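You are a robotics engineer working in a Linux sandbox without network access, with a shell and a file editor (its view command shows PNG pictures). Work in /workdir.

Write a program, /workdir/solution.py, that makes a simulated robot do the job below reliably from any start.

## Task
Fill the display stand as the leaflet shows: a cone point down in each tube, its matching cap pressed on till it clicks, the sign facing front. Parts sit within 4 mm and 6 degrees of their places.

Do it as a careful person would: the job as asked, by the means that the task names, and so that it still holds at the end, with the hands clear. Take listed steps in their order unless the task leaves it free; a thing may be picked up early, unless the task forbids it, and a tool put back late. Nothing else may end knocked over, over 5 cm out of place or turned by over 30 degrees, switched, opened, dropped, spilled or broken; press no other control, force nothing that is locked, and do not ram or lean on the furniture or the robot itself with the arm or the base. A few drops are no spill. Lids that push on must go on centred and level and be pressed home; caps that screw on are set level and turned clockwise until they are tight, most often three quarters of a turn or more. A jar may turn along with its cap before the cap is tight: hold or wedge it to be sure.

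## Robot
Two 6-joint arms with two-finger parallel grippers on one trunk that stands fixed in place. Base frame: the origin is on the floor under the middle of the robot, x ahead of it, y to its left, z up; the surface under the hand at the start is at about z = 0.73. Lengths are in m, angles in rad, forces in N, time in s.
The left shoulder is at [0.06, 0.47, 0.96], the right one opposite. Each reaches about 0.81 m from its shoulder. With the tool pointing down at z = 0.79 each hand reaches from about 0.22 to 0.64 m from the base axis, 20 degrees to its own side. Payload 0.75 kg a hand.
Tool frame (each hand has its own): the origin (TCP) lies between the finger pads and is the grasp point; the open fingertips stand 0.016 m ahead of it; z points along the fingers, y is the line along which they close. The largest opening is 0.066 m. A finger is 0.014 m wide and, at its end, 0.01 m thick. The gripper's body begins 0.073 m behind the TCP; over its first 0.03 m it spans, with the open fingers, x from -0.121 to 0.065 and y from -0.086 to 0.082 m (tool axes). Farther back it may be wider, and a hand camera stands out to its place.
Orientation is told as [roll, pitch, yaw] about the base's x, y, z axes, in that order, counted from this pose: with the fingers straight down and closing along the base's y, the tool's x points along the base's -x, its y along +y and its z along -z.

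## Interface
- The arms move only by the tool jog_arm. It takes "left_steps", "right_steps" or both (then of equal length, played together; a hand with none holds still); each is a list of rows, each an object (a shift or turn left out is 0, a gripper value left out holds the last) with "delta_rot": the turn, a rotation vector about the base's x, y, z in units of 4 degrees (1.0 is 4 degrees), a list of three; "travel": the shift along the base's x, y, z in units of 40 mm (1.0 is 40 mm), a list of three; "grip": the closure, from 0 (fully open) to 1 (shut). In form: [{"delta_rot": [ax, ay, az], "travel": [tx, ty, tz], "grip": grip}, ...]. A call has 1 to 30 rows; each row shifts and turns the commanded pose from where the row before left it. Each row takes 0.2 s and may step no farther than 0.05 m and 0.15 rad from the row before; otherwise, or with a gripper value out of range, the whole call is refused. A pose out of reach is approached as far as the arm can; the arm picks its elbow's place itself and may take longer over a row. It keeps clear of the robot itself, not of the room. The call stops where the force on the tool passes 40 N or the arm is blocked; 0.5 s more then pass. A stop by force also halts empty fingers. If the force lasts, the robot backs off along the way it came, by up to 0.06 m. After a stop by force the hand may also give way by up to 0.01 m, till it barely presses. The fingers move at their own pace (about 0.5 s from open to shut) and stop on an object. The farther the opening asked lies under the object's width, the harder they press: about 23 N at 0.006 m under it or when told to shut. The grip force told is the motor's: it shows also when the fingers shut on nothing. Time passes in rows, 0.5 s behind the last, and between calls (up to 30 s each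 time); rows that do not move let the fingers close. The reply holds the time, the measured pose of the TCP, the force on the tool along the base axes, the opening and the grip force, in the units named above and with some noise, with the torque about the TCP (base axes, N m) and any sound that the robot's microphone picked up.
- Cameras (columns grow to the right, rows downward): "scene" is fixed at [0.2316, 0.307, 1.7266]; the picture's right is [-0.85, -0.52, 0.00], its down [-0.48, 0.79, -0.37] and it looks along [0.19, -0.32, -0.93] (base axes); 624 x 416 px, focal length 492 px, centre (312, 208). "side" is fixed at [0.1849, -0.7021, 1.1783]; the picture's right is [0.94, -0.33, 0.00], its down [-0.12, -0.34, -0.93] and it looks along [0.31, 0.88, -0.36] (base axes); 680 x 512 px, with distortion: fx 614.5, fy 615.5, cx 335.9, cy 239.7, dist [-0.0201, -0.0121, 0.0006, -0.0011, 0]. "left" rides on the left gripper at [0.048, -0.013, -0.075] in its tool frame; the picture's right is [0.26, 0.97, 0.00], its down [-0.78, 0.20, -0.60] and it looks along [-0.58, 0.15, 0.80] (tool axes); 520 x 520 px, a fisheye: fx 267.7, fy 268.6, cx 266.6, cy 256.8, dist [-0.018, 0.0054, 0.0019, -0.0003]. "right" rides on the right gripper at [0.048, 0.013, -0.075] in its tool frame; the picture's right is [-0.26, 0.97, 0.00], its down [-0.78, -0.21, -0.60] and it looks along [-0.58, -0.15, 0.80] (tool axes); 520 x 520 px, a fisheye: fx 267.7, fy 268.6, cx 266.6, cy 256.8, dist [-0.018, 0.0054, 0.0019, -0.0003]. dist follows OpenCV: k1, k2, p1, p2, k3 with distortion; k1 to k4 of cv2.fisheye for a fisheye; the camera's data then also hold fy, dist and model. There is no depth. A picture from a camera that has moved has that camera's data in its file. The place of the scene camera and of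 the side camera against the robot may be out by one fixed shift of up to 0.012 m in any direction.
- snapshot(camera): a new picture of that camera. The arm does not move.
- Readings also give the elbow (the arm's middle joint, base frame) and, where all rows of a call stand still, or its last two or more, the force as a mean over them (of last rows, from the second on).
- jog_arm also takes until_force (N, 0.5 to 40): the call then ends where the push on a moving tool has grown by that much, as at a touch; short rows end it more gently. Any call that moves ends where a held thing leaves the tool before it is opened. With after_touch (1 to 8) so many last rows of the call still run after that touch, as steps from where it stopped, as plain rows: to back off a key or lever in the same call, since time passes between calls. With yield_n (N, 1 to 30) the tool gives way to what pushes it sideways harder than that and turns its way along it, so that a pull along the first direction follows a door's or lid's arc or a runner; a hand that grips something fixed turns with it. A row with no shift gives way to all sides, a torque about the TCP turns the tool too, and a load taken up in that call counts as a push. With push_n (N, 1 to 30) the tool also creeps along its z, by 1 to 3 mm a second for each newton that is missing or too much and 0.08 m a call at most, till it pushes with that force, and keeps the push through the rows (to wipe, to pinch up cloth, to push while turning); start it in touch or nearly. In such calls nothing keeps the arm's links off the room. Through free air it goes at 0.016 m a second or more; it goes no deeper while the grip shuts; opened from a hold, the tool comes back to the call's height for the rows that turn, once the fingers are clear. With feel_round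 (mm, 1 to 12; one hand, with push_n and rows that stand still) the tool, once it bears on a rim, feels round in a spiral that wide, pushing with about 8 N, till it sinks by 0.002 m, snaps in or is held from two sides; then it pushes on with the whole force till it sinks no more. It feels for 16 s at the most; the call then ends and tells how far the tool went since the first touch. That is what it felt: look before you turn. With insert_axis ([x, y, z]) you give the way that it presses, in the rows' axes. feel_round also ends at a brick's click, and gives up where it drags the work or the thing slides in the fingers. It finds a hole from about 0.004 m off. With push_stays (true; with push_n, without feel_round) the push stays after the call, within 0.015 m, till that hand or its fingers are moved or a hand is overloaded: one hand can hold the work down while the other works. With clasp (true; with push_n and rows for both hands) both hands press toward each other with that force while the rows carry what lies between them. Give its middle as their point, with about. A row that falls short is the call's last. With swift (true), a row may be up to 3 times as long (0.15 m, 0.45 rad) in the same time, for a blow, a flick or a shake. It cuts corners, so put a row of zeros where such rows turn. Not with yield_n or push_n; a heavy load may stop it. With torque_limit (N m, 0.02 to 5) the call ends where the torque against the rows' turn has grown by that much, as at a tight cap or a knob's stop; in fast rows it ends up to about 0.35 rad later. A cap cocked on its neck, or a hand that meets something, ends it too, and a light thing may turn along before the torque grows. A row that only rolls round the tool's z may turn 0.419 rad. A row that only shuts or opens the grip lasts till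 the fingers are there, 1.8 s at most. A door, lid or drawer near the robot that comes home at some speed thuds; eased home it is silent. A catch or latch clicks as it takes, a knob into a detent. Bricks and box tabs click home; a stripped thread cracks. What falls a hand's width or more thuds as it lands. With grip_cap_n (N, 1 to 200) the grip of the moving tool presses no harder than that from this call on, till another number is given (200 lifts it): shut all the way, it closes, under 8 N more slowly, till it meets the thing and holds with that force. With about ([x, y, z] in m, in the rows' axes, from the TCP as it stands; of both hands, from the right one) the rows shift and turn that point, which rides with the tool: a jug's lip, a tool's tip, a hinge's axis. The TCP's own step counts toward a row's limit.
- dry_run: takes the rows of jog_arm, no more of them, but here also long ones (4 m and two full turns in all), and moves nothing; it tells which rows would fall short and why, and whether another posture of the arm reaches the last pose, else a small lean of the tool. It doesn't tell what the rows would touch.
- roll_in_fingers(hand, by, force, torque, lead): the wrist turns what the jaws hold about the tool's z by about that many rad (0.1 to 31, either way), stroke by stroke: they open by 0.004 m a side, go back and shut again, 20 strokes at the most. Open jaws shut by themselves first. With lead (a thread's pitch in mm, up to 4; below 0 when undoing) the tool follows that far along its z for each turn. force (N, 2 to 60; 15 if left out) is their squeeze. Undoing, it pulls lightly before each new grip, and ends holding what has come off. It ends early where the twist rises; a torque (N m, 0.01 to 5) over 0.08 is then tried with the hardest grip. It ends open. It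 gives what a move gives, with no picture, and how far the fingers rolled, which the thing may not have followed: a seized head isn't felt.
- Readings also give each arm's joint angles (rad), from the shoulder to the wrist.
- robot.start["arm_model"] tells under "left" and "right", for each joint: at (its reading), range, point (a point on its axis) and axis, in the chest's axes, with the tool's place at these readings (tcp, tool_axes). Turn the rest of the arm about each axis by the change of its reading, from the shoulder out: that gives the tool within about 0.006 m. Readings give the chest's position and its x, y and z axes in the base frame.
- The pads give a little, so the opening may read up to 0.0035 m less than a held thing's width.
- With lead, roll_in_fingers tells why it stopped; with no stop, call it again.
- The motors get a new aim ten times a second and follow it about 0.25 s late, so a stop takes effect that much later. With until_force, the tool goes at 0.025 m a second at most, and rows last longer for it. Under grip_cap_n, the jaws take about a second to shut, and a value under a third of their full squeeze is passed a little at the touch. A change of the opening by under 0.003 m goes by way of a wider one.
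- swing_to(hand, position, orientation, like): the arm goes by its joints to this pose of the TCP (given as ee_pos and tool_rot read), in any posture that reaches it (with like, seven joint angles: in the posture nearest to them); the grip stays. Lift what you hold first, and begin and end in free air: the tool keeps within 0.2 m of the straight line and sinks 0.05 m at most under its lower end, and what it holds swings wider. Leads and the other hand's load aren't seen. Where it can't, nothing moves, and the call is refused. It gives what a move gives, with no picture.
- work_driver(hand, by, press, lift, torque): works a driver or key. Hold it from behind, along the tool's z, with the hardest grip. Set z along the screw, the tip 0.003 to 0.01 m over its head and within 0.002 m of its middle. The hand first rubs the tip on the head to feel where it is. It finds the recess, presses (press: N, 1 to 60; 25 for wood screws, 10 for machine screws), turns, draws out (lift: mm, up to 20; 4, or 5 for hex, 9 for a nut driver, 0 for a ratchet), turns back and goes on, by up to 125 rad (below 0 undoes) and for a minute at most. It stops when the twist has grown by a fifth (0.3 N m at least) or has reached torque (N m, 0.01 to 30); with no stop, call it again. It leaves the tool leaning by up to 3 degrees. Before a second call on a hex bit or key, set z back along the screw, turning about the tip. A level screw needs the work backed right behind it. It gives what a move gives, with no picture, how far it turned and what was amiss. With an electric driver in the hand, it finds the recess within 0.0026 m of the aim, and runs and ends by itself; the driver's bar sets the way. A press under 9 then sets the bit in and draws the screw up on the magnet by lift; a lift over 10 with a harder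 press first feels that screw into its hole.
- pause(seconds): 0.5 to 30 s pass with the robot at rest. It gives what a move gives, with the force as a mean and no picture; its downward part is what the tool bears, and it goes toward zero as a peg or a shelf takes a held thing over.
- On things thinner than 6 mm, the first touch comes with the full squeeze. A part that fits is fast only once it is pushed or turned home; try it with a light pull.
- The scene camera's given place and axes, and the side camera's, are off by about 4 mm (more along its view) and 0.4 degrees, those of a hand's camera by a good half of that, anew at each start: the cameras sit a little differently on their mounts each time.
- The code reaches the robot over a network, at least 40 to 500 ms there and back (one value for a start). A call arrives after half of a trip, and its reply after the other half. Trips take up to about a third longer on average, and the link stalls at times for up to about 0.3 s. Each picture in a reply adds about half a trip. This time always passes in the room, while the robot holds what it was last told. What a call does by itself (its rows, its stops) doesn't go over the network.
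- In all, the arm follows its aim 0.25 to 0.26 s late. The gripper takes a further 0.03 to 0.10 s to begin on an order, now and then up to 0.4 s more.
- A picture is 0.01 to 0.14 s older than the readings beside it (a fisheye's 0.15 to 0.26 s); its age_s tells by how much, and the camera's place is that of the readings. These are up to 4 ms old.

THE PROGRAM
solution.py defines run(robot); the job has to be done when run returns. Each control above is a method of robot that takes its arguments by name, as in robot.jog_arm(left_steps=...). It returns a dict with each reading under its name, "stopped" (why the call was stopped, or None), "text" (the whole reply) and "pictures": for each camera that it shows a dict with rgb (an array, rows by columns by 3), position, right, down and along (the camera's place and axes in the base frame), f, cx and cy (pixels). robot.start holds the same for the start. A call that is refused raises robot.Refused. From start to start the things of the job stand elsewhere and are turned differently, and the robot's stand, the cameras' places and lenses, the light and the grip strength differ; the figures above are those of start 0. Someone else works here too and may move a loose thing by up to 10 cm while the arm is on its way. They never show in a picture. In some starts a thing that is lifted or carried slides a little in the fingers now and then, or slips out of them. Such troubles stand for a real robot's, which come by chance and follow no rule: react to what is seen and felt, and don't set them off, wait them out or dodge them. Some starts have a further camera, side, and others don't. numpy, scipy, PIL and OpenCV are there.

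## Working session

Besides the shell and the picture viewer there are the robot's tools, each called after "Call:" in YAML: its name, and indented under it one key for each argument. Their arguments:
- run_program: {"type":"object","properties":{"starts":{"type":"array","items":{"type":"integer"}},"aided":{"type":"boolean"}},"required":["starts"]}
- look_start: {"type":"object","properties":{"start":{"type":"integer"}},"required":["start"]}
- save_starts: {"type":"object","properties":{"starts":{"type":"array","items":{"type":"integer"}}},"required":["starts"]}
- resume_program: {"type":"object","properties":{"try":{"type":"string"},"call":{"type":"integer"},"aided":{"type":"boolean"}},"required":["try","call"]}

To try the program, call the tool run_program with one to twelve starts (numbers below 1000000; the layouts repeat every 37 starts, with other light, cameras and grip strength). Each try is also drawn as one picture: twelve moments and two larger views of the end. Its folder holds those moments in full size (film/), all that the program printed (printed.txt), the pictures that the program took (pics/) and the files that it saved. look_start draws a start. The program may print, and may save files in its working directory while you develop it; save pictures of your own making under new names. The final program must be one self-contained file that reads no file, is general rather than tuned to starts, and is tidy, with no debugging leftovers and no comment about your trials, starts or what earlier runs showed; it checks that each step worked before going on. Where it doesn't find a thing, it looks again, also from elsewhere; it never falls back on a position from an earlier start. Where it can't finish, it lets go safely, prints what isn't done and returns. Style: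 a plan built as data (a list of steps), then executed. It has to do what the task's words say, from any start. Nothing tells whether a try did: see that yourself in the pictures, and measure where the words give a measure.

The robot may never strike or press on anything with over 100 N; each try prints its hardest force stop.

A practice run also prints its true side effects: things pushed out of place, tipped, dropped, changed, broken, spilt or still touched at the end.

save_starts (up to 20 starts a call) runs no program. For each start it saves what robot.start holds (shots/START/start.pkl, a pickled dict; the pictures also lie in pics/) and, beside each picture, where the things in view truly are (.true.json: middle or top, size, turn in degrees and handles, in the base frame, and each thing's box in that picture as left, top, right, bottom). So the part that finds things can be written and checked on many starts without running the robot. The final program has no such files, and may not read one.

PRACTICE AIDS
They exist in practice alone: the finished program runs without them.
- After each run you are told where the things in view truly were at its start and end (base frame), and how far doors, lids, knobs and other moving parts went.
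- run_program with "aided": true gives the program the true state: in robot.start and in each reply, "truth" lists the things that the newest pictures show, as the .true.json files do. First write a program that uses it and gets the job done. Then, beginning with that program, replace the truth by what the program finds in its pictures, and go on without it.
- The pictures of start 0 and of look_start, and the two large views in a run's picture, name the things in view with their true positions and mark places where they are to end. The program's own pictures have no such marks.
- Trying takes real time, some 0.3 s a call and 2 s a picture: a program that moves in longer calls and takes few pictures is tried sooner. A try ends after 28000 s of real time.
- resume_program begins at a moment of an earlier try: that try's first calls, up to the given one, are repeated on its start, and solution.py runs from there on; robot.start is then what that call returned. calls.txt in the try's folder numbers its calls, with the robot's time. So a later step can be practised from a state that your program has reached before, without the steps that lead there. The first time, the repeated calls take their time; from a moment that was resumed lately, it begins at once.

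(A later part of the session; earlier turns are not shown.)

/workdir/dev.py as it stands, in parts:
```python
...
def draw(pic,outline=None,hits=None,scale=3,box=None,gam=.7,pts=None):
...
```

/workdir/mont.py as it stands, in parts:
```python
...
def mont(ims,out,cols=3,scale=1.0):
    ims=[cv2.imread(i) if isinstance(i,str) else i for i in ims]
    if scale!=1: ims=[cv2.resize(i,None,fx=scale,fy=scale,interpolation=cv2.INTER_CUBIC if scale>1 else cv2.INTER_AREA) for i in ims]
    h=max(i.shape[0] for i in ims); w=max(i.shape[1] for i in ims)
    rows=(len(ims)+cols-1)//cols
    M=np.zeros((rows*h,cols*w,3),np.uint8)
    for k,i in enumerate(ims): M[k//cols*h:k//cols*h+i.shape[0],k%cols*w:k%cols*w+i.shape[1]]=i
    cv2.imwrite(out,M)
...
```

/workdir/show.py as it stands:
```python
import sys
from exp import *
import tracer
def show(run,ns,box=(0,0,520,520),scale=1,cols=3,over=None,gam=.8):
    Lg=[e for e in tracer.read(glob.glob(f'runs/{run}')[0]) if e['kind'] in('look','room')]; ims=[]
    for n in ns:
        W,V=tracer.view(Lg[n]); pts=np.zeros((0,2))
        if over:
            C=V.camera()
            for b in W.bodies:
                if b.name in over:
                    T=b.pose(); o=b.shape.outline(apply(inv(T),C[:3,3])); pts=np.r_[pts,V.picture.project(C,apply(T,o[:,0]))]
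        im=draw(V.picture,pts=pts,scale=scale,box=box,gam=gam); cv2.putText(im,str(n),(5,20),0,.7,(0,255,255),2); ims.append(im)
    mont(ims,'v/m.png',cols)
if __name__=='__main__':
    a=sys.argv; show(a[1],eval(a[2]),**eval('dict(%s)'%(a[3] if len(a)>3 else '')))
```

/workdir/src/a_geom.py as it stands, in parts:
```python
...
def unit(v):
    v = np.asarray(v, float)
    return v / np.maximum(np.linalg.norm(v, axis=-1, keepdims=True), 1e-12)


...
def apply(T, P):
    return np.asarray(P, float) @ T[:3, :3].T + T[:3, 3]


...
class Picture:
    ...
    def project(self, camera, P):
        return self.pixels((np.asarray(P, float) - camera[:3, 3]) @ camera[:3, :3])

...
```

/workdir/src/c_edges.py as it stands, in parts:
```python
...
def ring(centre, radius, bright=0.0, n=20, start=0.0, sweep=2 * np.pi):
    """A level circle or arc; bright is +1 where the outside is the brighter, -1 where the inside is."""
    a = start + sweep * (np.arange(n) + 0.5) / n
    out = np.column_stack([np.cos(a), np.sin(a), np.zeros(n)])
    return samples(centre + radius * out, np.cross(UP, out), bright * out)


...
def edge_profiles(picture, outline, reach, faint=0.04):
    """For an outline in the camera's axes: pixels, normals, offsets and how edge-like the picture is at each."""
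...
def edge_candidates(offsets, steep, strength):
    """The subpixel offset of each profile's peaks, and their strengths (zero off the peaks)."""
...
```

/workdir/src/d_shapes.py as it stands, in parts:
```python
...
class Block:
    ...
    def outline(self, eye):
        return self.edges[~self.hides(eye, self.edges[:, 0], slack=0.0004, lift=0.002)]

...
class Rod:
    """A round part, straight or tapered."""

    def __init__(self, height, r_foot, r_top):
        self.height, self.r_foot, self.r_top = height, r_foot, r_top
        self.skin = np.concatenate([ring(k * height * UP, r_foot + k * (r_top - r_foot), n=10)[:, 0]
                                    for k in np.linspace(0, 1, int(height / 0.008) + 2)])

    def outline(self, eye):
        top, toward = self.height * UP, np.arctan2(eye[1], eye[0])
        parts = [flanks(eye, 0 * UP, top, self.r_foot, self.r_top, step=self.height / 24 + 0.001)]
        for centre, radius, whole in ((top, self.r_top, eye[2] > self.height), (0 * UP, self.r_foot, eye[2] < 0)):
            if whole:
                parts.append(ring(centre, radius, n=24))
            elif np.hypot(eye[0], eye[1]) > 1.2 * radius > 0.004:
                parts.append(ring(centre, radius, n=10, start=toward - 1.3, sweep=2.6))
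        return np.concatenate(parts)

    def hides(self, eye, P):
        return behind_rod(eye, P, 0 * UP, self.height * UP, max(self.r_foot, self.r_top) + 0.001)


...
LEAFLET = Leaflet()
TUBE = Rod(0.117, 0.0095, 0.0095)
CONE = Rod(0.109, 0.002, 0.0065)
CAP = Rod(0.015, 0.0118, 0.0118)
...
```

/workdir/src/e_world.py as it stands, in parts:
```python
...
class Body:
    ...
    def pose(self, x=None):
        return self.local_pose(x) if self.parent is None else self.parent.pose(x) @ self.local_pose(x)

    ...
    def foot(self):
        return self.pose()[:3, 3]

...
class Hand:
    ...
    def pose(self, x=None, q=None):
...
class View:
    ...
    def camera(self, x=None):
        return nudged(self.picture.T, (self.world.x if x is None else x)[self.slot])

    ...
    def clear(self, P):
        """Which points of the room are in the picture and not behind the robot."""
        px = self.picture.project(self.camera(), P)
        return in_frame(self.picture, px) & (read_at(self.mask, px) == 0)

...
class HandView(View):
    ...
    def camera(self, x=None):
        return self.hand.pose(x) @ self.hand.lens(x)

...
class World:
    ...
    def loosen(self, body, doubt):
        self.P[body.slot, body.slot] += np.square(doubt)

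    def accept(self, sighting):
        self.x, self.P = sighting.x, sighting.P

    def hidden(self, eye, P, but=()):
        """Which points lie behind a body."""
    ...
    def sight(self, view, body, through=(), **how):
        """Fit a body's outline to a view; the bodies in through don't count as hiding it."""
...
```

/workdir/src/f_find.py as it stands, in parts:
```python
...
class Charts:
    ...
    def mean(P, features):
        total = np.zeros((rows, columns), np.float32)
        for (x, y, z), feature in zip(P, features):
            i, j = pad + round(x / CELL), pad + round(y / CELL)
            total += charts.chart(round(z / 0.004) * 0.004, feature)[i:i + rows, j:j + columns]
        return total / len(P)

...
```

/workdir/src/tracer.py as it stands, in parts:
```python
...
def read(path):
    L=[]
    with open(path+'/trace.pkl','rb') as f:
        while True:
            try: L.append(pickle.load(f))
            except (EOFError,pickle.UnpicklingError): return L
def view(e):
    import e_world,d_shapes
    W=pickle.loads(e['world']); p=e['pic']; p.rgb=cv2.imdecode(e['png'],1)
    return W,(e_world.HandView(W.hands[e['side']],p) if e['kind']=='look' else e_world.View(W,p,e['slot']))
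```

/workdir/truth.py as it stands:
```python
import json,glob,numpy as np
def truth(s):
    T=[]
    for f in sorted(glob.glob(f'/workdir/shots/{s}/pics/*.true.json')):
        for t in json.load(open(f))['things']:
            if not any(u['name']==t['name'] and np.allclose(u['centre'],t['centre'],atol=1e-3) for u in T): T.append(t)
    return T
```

View /workdir/v/m.png

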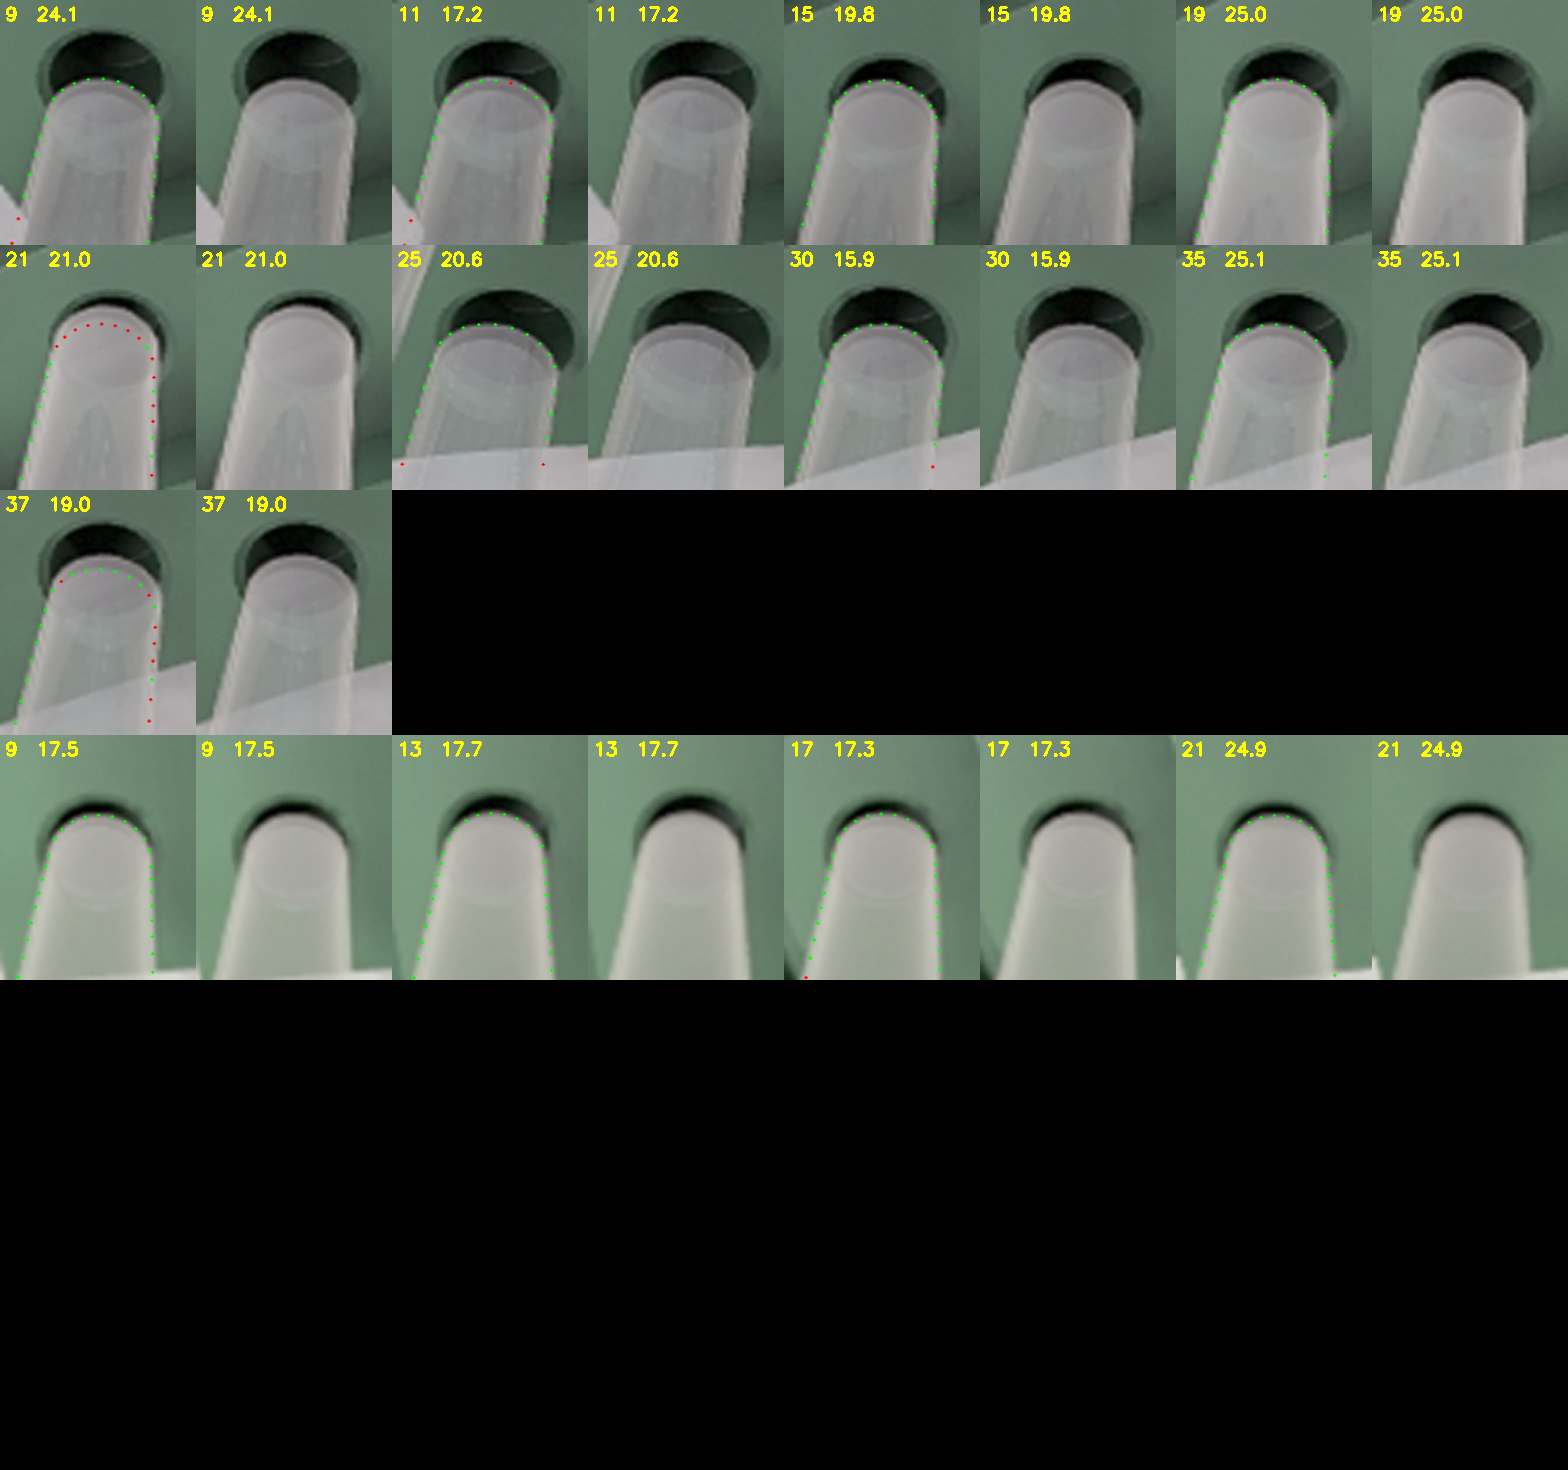

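```bash
cd /workdir; cat > t36.py <<'E'
from exp import *
import sys
for run in sys.argv[1:]:
  A=tracer.read('runs/'+run)
  for i,e in enumerate(A):
    if e['kind']!='note' or not e['text'].startswith('tube in'): continue
    k=max(j for j in range(i) if A[j]['kind']=='look')
    W,V=tracer.view(A[k])
    b=[b for b in W.bodies if isinstance(b.parent,Hand)][0]; S=W.things[0]
    W.accept(W.sight(V,S)); s=W.sight(V,b,through=[p for p in W.things if p.shape is TUBE]); 
    if s.share>.5: W.accept(s)
    holes=apply(S.pose(),STAND.seats+HOLE_DEPTH*UP if 0 else STAND.seats+.0278*UP); h=holes[np.argmin(np.linalg.norm(holes[:,:2]-b.foot[:2],axis=1))]
    H=b.parent; ax=unit(H.pose()[:3,0]*[1,1,0]); R=np.array([ax,np.cross(UP,ax),UP])
    out=[R@(b.foot-h)*1000]
    for m in A[k:i]:
        if m['kind']=='jog': H.read(m['q']); out.append(R@(b.foot-h)*1000)
    print(A[k]['n'],e['text'][15:],'lean',(R@b.pose()[:3,2]*1000).round()[:2],'|'.join(' '.join('%.1f'%v for v in o) for o in out))
E
python t36.py 013_start29 013_start16 013_start7
```

```text
9  24.1 lean [12.  6.] -3.2 -1.1 9.8|-0.3 1.9 1.9|0.3 1.3 1.4|0.5 0.8 3.5|-0.9 -0.3 4.6|-3.4 -0.9 -3.7
11  17.2 lean [-2. -1.] -2.1 -0.1 9.9|-0.3 -0.6 3.6|0.3 0.5 -10.6
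15  19.8 lean [ 8. -2.] -0.2 1.1 8.7|0.4 -1.0 2.8|-1.4 0.4 -8.0
19  25.0 lean [18.  1.] -1.5 0.4 9.8|0.3 0.7 2.0|-0.2 0.1 2.3|-4.4 -0.9 -2.8
21  21.0 lean [11.  1.] -1.8 0.9 8.9|-0.3 0.7 3.8|0.8 -0.8 1.2|-0.1 0.1 2.3|-2.3 -0.9 -6.8
25  20.6 lean [5. 2.] -0.2 1.7 9.3|0.2 2.0 2.6|-0.2 0.7 2.9|0.2 -0.0 1.5|-0.7 0.1 1.9|-1.6 -0.4 -7.9
30  15.9 lean [-1.  0.] -1.4 -0.5 9.3|0.4 -1.3 1.7|0.0 -1.1 3.4|-0.7 -0.2 4.3|0.2 0.7 4.3|0.6 0.3 -11.9
35  25.1 lean [19.  1.] -1.7 1.3 8.6|-1.3 1.1 2.5|-1.1 1.5 1.2|0.2 0.4 2.0|0.2 0.2 2.9|-4.9 -0.6 -2.7
37  19.0 lean [-1.  3.] -3.3 -1.1 11.0|-0.0 0.8 3.5|-0.6 -0.3 -8.9
9  17.5 lean [-1. -1.] 0.5 -0.3 8.0|-0.4 0.8 3.0|1.2 -1.3 1.7|-0.9 0.1 4.0|1.1 0.4 1.8|-0.2 0.6 -10.3
13  17.7 lean [1. 3.] -1.3 0.4 7.3|0.1 -0.3 2.7|-0.5 1.0 2.7|-1.0 -1.6 3.2|0.0 -1.2 3.5|1.0 -0.1 -10.1
17  17.3 lean [2. 1.] 0.6 0.4 7.8|0.2 1.1 2.0|0.3 -0.4 1.7|-0.4 -0.3 2.3|0.2 0.4 -10.5
21  24.9 lean [20.  1.] 0.7 -0.1 9.7|1.1 -0.0 2.4|-1.0 -0.2 3.8|-0.7 0.2 3.1|-5.4 -0.1 -2.9
9  17.0 lean [3. 1.] 0.2 0.2 9.4|-0.2 1.7 3.4|0.1 0.6 2.3|0.5 -0.8 2.2|0.3 -0.7 1.3|-0.2 -0.5 -10.8
13  17.4 lean [ 0. -0.] -0.4 -0.3 8.9|0.9 -0.2 2.6|-0.5 0.2 -10.4
17  15.7 lean [1. 0.] 0.8 -0.1 8.4|0.7 1.3 3.1|-1.2 -0.0 3.5|0.2 -0.3 3.2|-0.0 0.2 -12.1
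21  18.2 lean [2. 2.] 0.2 -0.4 9.1|0.0 -0.6 3.2|-0.7 -0.6 -9.6
25  17.7 lean [ 1. -1.] 0.7 1.5 8.4|0.6 1.5 1.2|0.8 0.7 1.5|0.4 -0.3 4.2|-2.3 -1.6 4.5|-0.1 0.6 -10.1
29  17.5 lean [-1.  1.] -0.2 -0.3 9.6|-0.1 0.5 3.0|1.7 -1.4 1.5|-2.4 1.7 4.2|1.3 -0.9 3.2|-0.1 -0.5 -10.3
```

```bash
cd /workdir; cat t34.py; python - <<'E'
from exp import *
for s in range(37):
    T=truth(s); st=[t for t in T if 'stand' in t['name']][0]; sg=[t for t in T if 'sign' in t['name']][0]
    c=np.mean([t['centre'][:2] for t in T if 'cone' in t['name']],0); u=np.mean([t['centre'][:2] for t in T if 'tube' in t['name']],0)
    print(s,'stand',st['centre'][:2],st['yaw'],'sign',sg['centre'][:2],sg['yaw'],'cones',c.round(2),'tubes',u.round(2))
E
```

```text
from exp import *
import builtins; builtins.trace=lambda *a,**k:None
def sim(s):
    W=World(); B=build(W,s); S=B['stand']; H=list(W.hands.values()); o='%2d'%s; t0=time.time()
    def order(side): return sorted(range(6),key=lambda k:(k>=3,-np.linalg.norm(apply(S.pose(),STAND.seats[k])-SHOULDER[side])))
    def do(part,targets,but=()):
        c,h,G=plan_rod_grasp(H,part,targets,but)
        if h is None: return ' X'
        return ' %s%d/%.1f'%(h.side[0],round(np.degrees(np.arccos(-G[2,2]))),c)
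    T={}
    for k,tube in zip(order('left'),sorted(B['tubes'],key=lambda b:np.linalg.norm(b.foot-SHOULDER['left']))):
        o+=do(tube,[(0,S.pose()@pose(None,STAND.seats[k]))]); tube.put(S,pose(None,STAND.seats[k]),np.zeros(6)); T[k]=tube
    o+=' |'; cones={0:B['cones'][0:2],1:B['cones'][2:4],2:B['cones'][4:6]}
    left={c:sorted(v,key=lambda b:np.linalg.norm(b.foot-SHOULDER['right'])) for c,v in zip(sorted(range(3),key=lambda c:-cones[c][0].foot[0]),[cones[c] for c in (0,1,2)])}
    far=sorted(range(3),key=lambda c:-cones[c][0].foot[0]); bycol={0:cones[far[0]],2:cones[far[1]],1:cones[far[2]]}
    for k in order('right'):
        cone=min(bycol[k%3],key=lambda b:np.linalg.norm(b.foot-SHOULDER['right'])); bycol[k%3].remove(cone)
        o+=do(cone,[(20*u,T[k].pose()@pose(None,[0,0,.036+u])) for u in (0,.012,.024,.036)]); cone.lose()
    o+=' |'
    for n,k in enumerate(order('left')):
        cap=B['caps'][n%len(B['caps'])]
        o+=do(cap,[(0,T[k].pose()@pose(None,[0,0,.108]))],(T[k],)); mk(W,'cap',CAP,T[k],pose(None,[0,0,.108]),np.zeros(6))
    return o+' %.0fs'%(time.time()-t0)
if __name__=='__main__':
    from multiprocessing import Pool
    for o in Pool(2).imap(sim,eval(sys.argv[1])): print(o.replace('/0.','/.'))
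0 stand [0.431, 0.054] -172.0 sign [0.624, -0.186] -123.0 cones [ 0.42 -0.11] tubes [0.58 0.32]
1 stand [0.381, 0.033] 172.0 sign [0.504, -0.279] -114.0 cones [ 0.53 -0.14] tubes [0.47 0.27]
2 stand [0.544, 0.002] -89.0 sign [0.435, -0.271] -60.0 cones [ 0.57 -0.14] tubes [0.58 0.24]
3 stand [0.343, 0.14] -57.0 sign [0.509, -0.208] -55.0 cones [ 0.35 -0.06] tubes [0.54 0.26]
4 stand [0.418, -0.018] -71.0 sign [0.356, -0.216] -116.0 cones [ 0.5  -0.19] tubes [0.55 0.17]
5 stand [0.399, 0.091] -171.0 sign [0.405, -0.307] -110.0 cones [ 0.49 -0.12] tubes [0.5  0.31]
6 stand [0.427, 0.131] -87.0 sign [0.584, -0.183] -128.0 cones [ 0.44 -0.04] tubes [0.59 0.29]
7 stand [0.362, 0.084] -80.0 sign [0.372, -0.294] -113.0 cones [ 0.32 -0.14] tubes [0.46 0.29]
8 stand [0.416, -0.028] -20.0 sign [0.437, -0.308] -97.0 cones [ 0.36 -0.19] tubes [0.52 0.23]
9 stand [0.352, 0.024] -122.0 sign [0.282, -0.181] -88.0 cones [ 0.44 -0.2 ] tubes [0.52 0.24]
10 stand [0.365, 0.074] -3.0 sign [0.503, -0.299] -75.0 cones [ 0.38 -0.1 ] tubes [0.52 0.1 ]
11 stand [0.345, 0.0] -89.0 sign [0.259, -0.211] -58.0 cones [ 0.44 -0.15] tubes [0.48 0.23]
12 stand [0.496, 0.101] -84.0 sign [0.491, -0.25] -85.0 cones [ 0.46 -0.08] tubes [0.66 0.33]
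13 stand [0.556, 0.018] -178.0 sign [0.56, -0.216] -104.0 cones [ 0.37 -0.09] tubes [0.52 0.22]
14 stand [0.549, 0.034] 50.0 sign [0.524, -0.289] -111.0 cones [ 0.48 -0.14] tubes [0.65 0.3 ]
15 stand [0.461, 0.043] 163.0 sign [0.382, -0.182] -55.0 cones [ 0.55 -0.13] tubes [0.6  0.29]
16 stand [0.323, 0.041] -30.0 sign [0.452, -0.284] -118.0 cones [ 0.37 -0.12] tubes [0.49 0.29]
17 stand [0.406, 0.082] 13.0 sign [0.418, -0.251] -84.0 cones [ 0.47 -0.1 ] tubes [0.58 0.28]
18 stand [0.29, 0.029] -10.0 sign [0.268, -0.288] -93.0 cones [ 0.46 -0.13] tubes [0.48 0.23]
19 stand [0.474, 0.05] 23.0 sign [0.545, -0.3] -108.0 cones [ 0.53 -0.14] tubes [0.59 0.27]
20 stand [0.458, 0.089] 42.0 sign [0.57, -0.222] -126.0 cones [ 0.51 -0.09] tubes [0.56 0.3 ]
21 stand [0.504, 0.029] 89.0 sign [0.523, -0.241] -108.0 cones [ 0.36 -0.15] tubes [0.58 0.24]
22 stand [0.308, -0.02] 102.0 sign [0.468, -0.324] -99.0 cones [ 0.42 -0.17] tubes [0.53 0.22]
23 stand [0.558, -0.013] -87.0 sign [0.555, -0.302] -54.0 cones [ 0.53 -0.17] tubes [0.65 0.17]
24 stand [0.392, -0.016] -115.0 sign [0.575, -0.186] -86.0 cones [ 0.38 -0.18] tubes [0.57 0.11]
25 stand [0.401, 0.091] -94.0 sign [0.481, -0.274] -68.0 cones [ 0.5  -0.14] tubes [0.54 0.2 ]
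26 stand [0.444, 0.018] -119.0 sign [0.364, -0.358] -76.0 cones [ 0.42 -0.15] tubes [0.5  0.23]
27 stand [0.389, 0.126] -136.0 sign [0.519, -0.181] -85.0 cones [ 0.46 -0.06] tubes [0.57 0.3 ]
28 stand [0.439, 0.037] -123.0 sign [0.388, -0.204] -90.0 cones [ 0.51 -0.15] tubes [0.6  0.15]
29 stand [0.495, 0.02] -95.0 sign [0.348, -0.256] -125.0 cones [ 0.58 -0.17] tubes [0.52 0.25]
30 stand [0.45, -0.014] -120.0 sign [0.544, -0.31] -123.0 cones [ 0.52 -0.17] tubes [0.55 0.25]
31 stand [0.454, 0.025] 69.0 sign [0.452, -0.332] -123.0 cones [ 0.41 -0.17] tubes [0.57 0.23]
32 stand [0.437, 0.058] 92.0 sign [0.37, -0.308] -100.0 cones [ 0.36 -0.1 ] tubes [0.47 0.29]
33 stand [0.364, 0.044] -69.0 sign [0.478, -0.256] -58.0 cones [ 0.41 -0.12] tubes [0.49 0.3 ]
34 stand [0.38, 0.075] -120.0 sign [0.406, -0.209] -121.0 cones [ 0.37 -0.09] tubes [0.48 0.35]
35 stand [0.455, 0.039] -4.0 sign [0.485, -0.305] -101.0 cones [ 0.5  -0.11] tubes [0.63 0.26]
36 stand [0.48, 0.086] 35.0 sign [0.528, -0.179] -97.0 cones [ 0.37 -0.1 ] tubes [0.55 0.3 ]
```

```bash
cd /workdir; cat > t37.py <<'E'
from exp import *
import sys
ims=[]
for run in ('013_start29','013_start7','013_start16'):
  L=[e for e in tracer.read('runs/'+run) if e['kind']=='look']; c=[]
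  for e in L:
    W,V=tracer.view(e); C=V.camera()
    for name in ('sign','stand'):
        b=[b for b in W.things if b.name==name][0]
        if not b.known: continue
        P=apply(b.pose(),[[-.05,0,.02],[.05,0,.02]] if name=='sign' else [[-.06,-.05,.016],[.06,-.05,.016]])
        if V.clear(P).all() and not W.hidden(C[:3,3],P,but=(b,)).any():
            px=V.picture.project(C,P); c.append((name,np.linalg.norm(px[0]-px[1]),e['n'],V,px))
  for name in ('sign','stand'):
    for _,s,n,V,px in sorted([x for x in c if x[0]==name],key=lambda x:-x[1])[:(1 if name=='sign' else 1)]:
        m=px.mean(0).astype(int); r=int(s*.62); x0,y0=max(m[0]-r,0),max(m[1]-r,0)
        im=draw(V.picture,pts=np.zeros((0,2)),scale=500/(2*r),box=(x0,y0,x0+2*r,y0+2*r),gam=.7); cv2.putText(im,run+' '+str(n),(5,20),0,.6,(0,255,255),2); ims.append(im)
mont(ims,'v/m.png',3)
E
python t37.py
```

```text
(no output)
```

View /workdir/v/m.png

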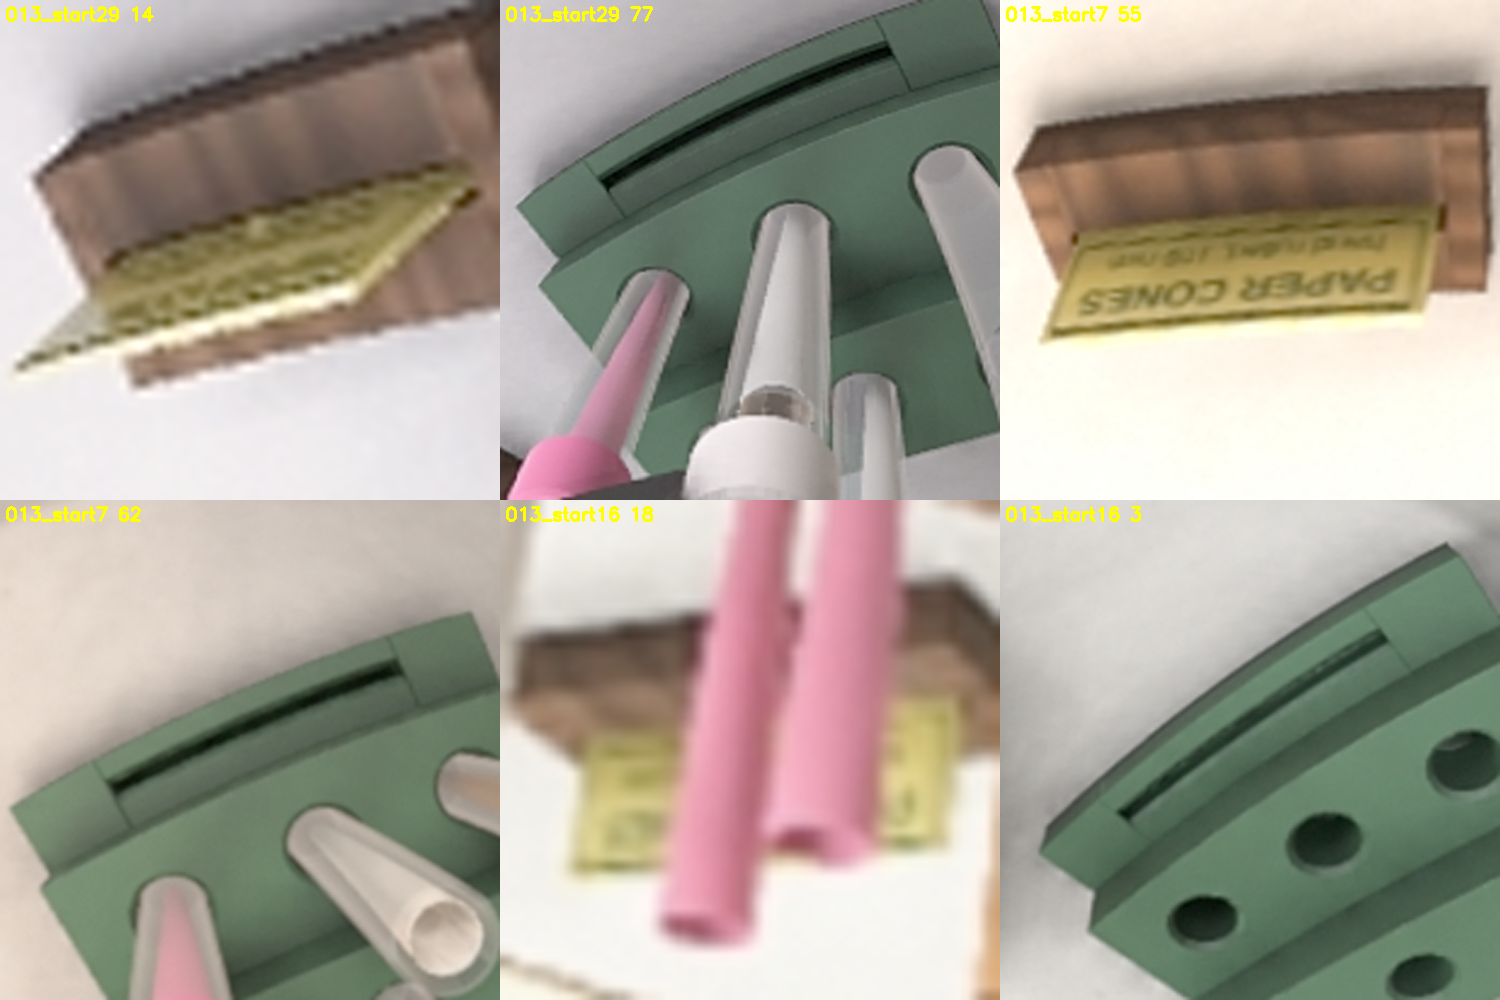

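```bash
cd /workdir; python - <<'E'
import re
s=open('src/d_shapes.py').read()
s=s.replace("""            elif np.hypot(eye[0], eye[1]) > 1.2 * radius > 0.004:
                parts.append(ring(centre, radius, n=10, start=toward - 1.3, sweep=2.6))""","""            elif np.hypot(eye[0], eye[1]) > 1.2 * radius:
                parts.append(ring(centre, radius, self.rim, n=10, start=toward - 1.3, sweep=2.6))""")
s=s.replace('''    """A round part, straight or tapered."""

    def __init__(self, height, r_foot, r_top):
        self.height, self.r_foot, self.r_top = height, r_foot, r_top''','''    """A round part, straight or tapered; rim is -1 where its ends always look brighter than what is behind them."""

    def __init__(self, height, r_foot, r_top, rim=0.0):
        self.height, self.r_foot, self.r_top, self.rim = height, r_foot, r_top, rim''')
s=s.replace("TUBE = Rod(0.117, 0.0095, 0.0095)","TUBE = Rod(0.117, 0.0095, 0.0095, rim=-1)")
open('src/d_shapes.py','w').write(s)
E
cat > t38.py <<'E'
from exp import *
V=[]
for run in ('013_start29','013_start7'):
  for e in tracer.read('runs/'+run):
    if e['kind']!='look': continue
    W,v=tracer.view(e)
    h=[b for b in W.bodies if isinstance(b.parent,Hand) and b.shape is CONE]
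    if h: V.append((W,v,h[0]))
V=V[::2]; print(len(V))
for rf in (.0026,.003,.0033,.0036):
  for rt in (.0062,.0065,.0068):
    CONE.r_foot,CONE.r_top=rf,rt; sh=[];res=[];X=[]
    for W,v,b in V:
        st=W.x.copy(),W.P.copy(); W.loosen(b,[.001,.0003,.001,.01,.03,0]); s=W.sight(v,b,through=[p for p in W.things if p.shape is TUBE]); W.x,W.P=st
        px,n,*pr=edge_profiles(v.picture,s.outline,2); f,w=edge_candidates(*pr); k=w.argmax(1); r=f[np.arange(len(k)),k]
        res.append(np.minimum(np.abs(r),1.5).mean()); sh.append(s.share); X.append(s.x[b.slot])
    print(rf,rt,np.mean(sh).round(3),np.mean(res).round(3),(np.mean(X,0)*1000).round(1),(np.std(X,0)*1000).round(1))
E
python t38.py
```

```text
12
0.0026 0.0062 0.765 0.643 [ -0.4   0.1   2.   -2.1 -27.2  -0. ] [ 0.8  1.1  0.7  9.9 13.9  0. ]
0.0026 0.0065 0.807 0.604 [-0.3  0.   1.9  0.2 -7.5  0. ] [ 0.8  1.1  0.8  7.8 17.4  0. ]
0.0026 0.0068 0.819 0.56 [ 0.2 -0.   1.6  2.2  7.  -0. ] [ 0.9  1.1  0.7  7.3 21.   0. ]
0.003 0.0062 0.864 0.507 [ -0.2   0.    2.3  -0.2 -12.4   0. ] [ 1.   1.3  0.8 10.1 20.7  0. ]
0.003 0.0065 0.909 0.45 [0.1 0.  1.8 1.4 0.5 0. ] [ 0.9  1.3  0.8  8.9 21.4  0. ]
0.003 0.0068 0.926 0.409 [ 0.7 -0.   1.3  2.5 12.1  0. ] [ 0.8  1.4  0.9  8.7 20.6  0. ]
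0.0033 0.0062 0.9 0.458 [ 0.2  0.   2.4  1.3 -5.6  0. ] [ 1.   1.4  0.9 10.7 27.5  0. ]
0.0033 0.0065 0.929 0.405 [0.6 0.  1.9 2.5 5.9 0. ] [ 1.   1.4  0.9  9.7 27.1  0. ]
0.0033 0.0068 0.947 0.375 [ 1.1 -0.   1.3  3.5 17.1  0. ] [ 1.   1.4  1.   9.7 26.1  0. ]
0.0036 0.0062 0.888 0.493 [ 0.9 -0.   2.2  2.1 -4.4  0. ] [ 0.9  1.4  0.9 10.2 28.2  0. ]
0.0036 0.0065 0.908 0.459 [ 1.3 -0.   1.7  3.2  6.9  0. ] [ 0.9  1.4  0.9  9.3 27.2  0. ]
0.0036 0.0068 0.909 0.446 [ 1.6 -0.1  1.1  4.4 18.8 -0. ] [ 1.   1.4  1.   9.2 27.2  0. ]
```

```bash
cd /workdir; grep -h -B2 "^press 5" runs/013_start29/log.txt runs/013_start7/log.txt | grep -v "^--" | cut -c1-90 | grep "T w\|press"; tail -22 runs/013_start7/log.txt | cut -c1-100; grep find runs/013_start7/log.txt | grep cap
```

```text
   move l t562 miss -0.6 -0.2 -0.1 T w23.2
press 5: [-1.   0.7 -1.1  2.1  1.6 -0.5] snap (t564)
   move l t602 miss 1.0 0.4 -0.1 T w23.5
press 5: [ 0.3 -0.4 -1.2 -3.6 -1.2 -0.1] snap (t603)
   move l t640 miss 1.0 -1.2 4.3 T w20.9
press 5: [-0.6 -0.1 -1.2 -0.3  0.6  3.1] None (t642)
   move l t686 miss 0.4 -1.8 6.3 T w22.9
press 5: [-0.4 -0.2  1.5 -0.7 -1.9 -0.8] None (t688)
   move l t708 miss 0.8 -1.0 5.8 T w23.4
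press 5: [  1.   -1.2   6.  -10.1 -10.8   0.4] None (t710)
   move l t726 miss 0.4 0.7 0.4 T w23.3
press 5: [-1.2  1.3 -4.9  9.1  5.1 -3.4] None (t728)
   move l t489 miss 0.0 -0.6 0.3 T w23.4
press 5: [ 0.  -0.2 -0.4 -1.8 -2.3  1.5] snap (t491)
   move l t521 miss 0.0 0.1 -0.2 T w23.2
press 5: [ 0.2 -0.4 -0.4 -1.3 -3.3 -2.2] snap (t523)
   move l t570 miss 0.6 -0.4 0.1 T w23.4
press 5: [-0.2  0.3 -0.9 -2.8  0.9  0.9] snap (t571)
   move l t602 miss 0.5 -0.6 0.8 T w23.4
press 5: [ 0.5 -0.5 -0.5 -2.9 -2.3  3.8] snap (t603)
    tube 0.92/24 s0.2 x -0.4 -0.1 -0.1 1.3 -1.3 -0.0
   move l t598 miss -0.3 -0.1 -1.0 w23.4
   move l t599 miss -0.2 0.2 -0.7 w23.4
   move l t600 miss -0.6 -0.0 -0.5 w23.4
   move l t602 miss 0.5 -0.6 0.8 T w23.4
   heard snap stopped None
press 5: [ 0.5 -0.5 -0.5 -2.9 -2.3  3.8] snap (t603)
   jaws 38.0 F 0.1
   move l t607 miss 0.4 -0.0 -0.6 w38.0
  look 78 left
    stand 0.96/135 s0.8 x 1.3 12.4 0.0 -0.0 -0.0 3.5
    pink cap 0.88/52 s0.5 x 0.0 -0.1 -0.1 -0.8 -2.1 0.0
== press a white cap on tube 5 (t607)
TROUBLE no part is within reach (t607)
   jaws 38.0 F 0.1
   jaws 29.8 F 0.1
TROUBLE no part is within reach (t610)
   jaws 38.0 F 0.2
   jaws 29.8 F 0.0
TROUBLE no part is within reach (t612)
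   jaws 38.0 F 0.2
   jaws 29.8 F 0.0
    find brown cap 0.75*0.92/52 at [0.19 0.17]
    find brown cap 0.74*1.00/52 at [0.2  0.11]
    find brown cap 0.40*0.52/52 at [0.68  0.405]
    find white cap 0.57*0.88/49 at [0.33  0.367]
    find white cap 0.48*0.60/52 at [0.188 0.25 ]
    find white cap 0.46*0.65/52 at [0.695 0.515]
    find pink cap 0.64*1.00/52 at [0.348 0.292]
    find pink cap 0.50*1.00/52 at [0.245 0.215]
    find brown cap 0.75*0.92/52 at [0.19 0.17]
    find brown cap 0.41*0.54/52 at [0.68  0.405]
    find brown cap 0.35*0.73/52 at [0.695 0.405]
    find white cap 0.48*0.56/52 at [0.188 0.25 ]
    find white cap 0.45*0.58/52 at [0.69 0.43]
    find white cap 0.44*0.79/52 at [0.698 0.52 ]
    find pink cap 0.50*0.98/52 at [0.245 0.215]
    find pink cap 0.15*1.00/36 at [0.34 0.3 ]
```

```bash
cd /workdir; python show.py 013_start29 "[88,89]" "box=(200,160,310,290),scale=5,cols=2,gam=.55"
```

```text
(no output)
```

View /workdir/v/m.png

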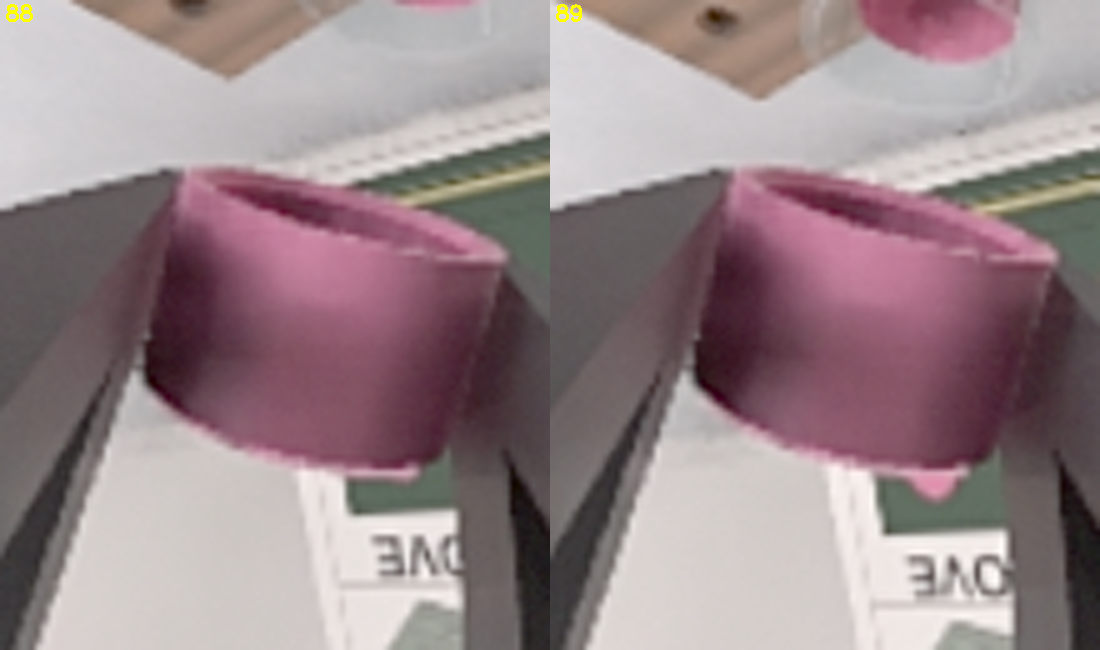

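```bash
cd /workdir; sed -i 's/CONE = Rod(0.109, 0.002, 0.0065)/CONE = Rod(0.109, 0.0033, 0.0067)/' src/d_shapes.py; cat > t35.py <<'E'
from exp import *
import sys
ims=[]
for run in ('013_start29','013_start16','013_start7'):
  A=tracer.read('runs/'+run); n=0
  for i,e in enumerate(A):
    if e['kind']!='look': continue
    nxt=[x for x in A[i+1:]+[{'kind':'look'}] if x['kind'] in('look','note')][0]
    if nxt['kind']!='note': continue
    W,V=tracer.view(e)
    held=[b for b in W.bodies if isinstance(b.parent,Hand) and b.shape is TUBE]
    if not held: continue
    n+=1
    if n not in (1,4): continue
    b=held[0]; S=W.things[0]
    W.accept(W.sight(V,S)); s=W.sight(V,b,through=[p for p in W.things if p.shape is TUBE]); W.accept(s)
    x,y=V.picture.project(V.camera(),b.top).astype(int)
    for o in (s.outline,s.outline[:0]):
        im=draw(V.picture,o,s.hits,scale=2.8,box=(x-60,y-110,x+60,y+45),gam=1); cv2.putText(im,str(e['n']),(5,20),0,.6,(0,255,255),2); ims.append(im)
mont(ims,'v/m.png',4)
E
python t35.py
```

```text
(no output)
```

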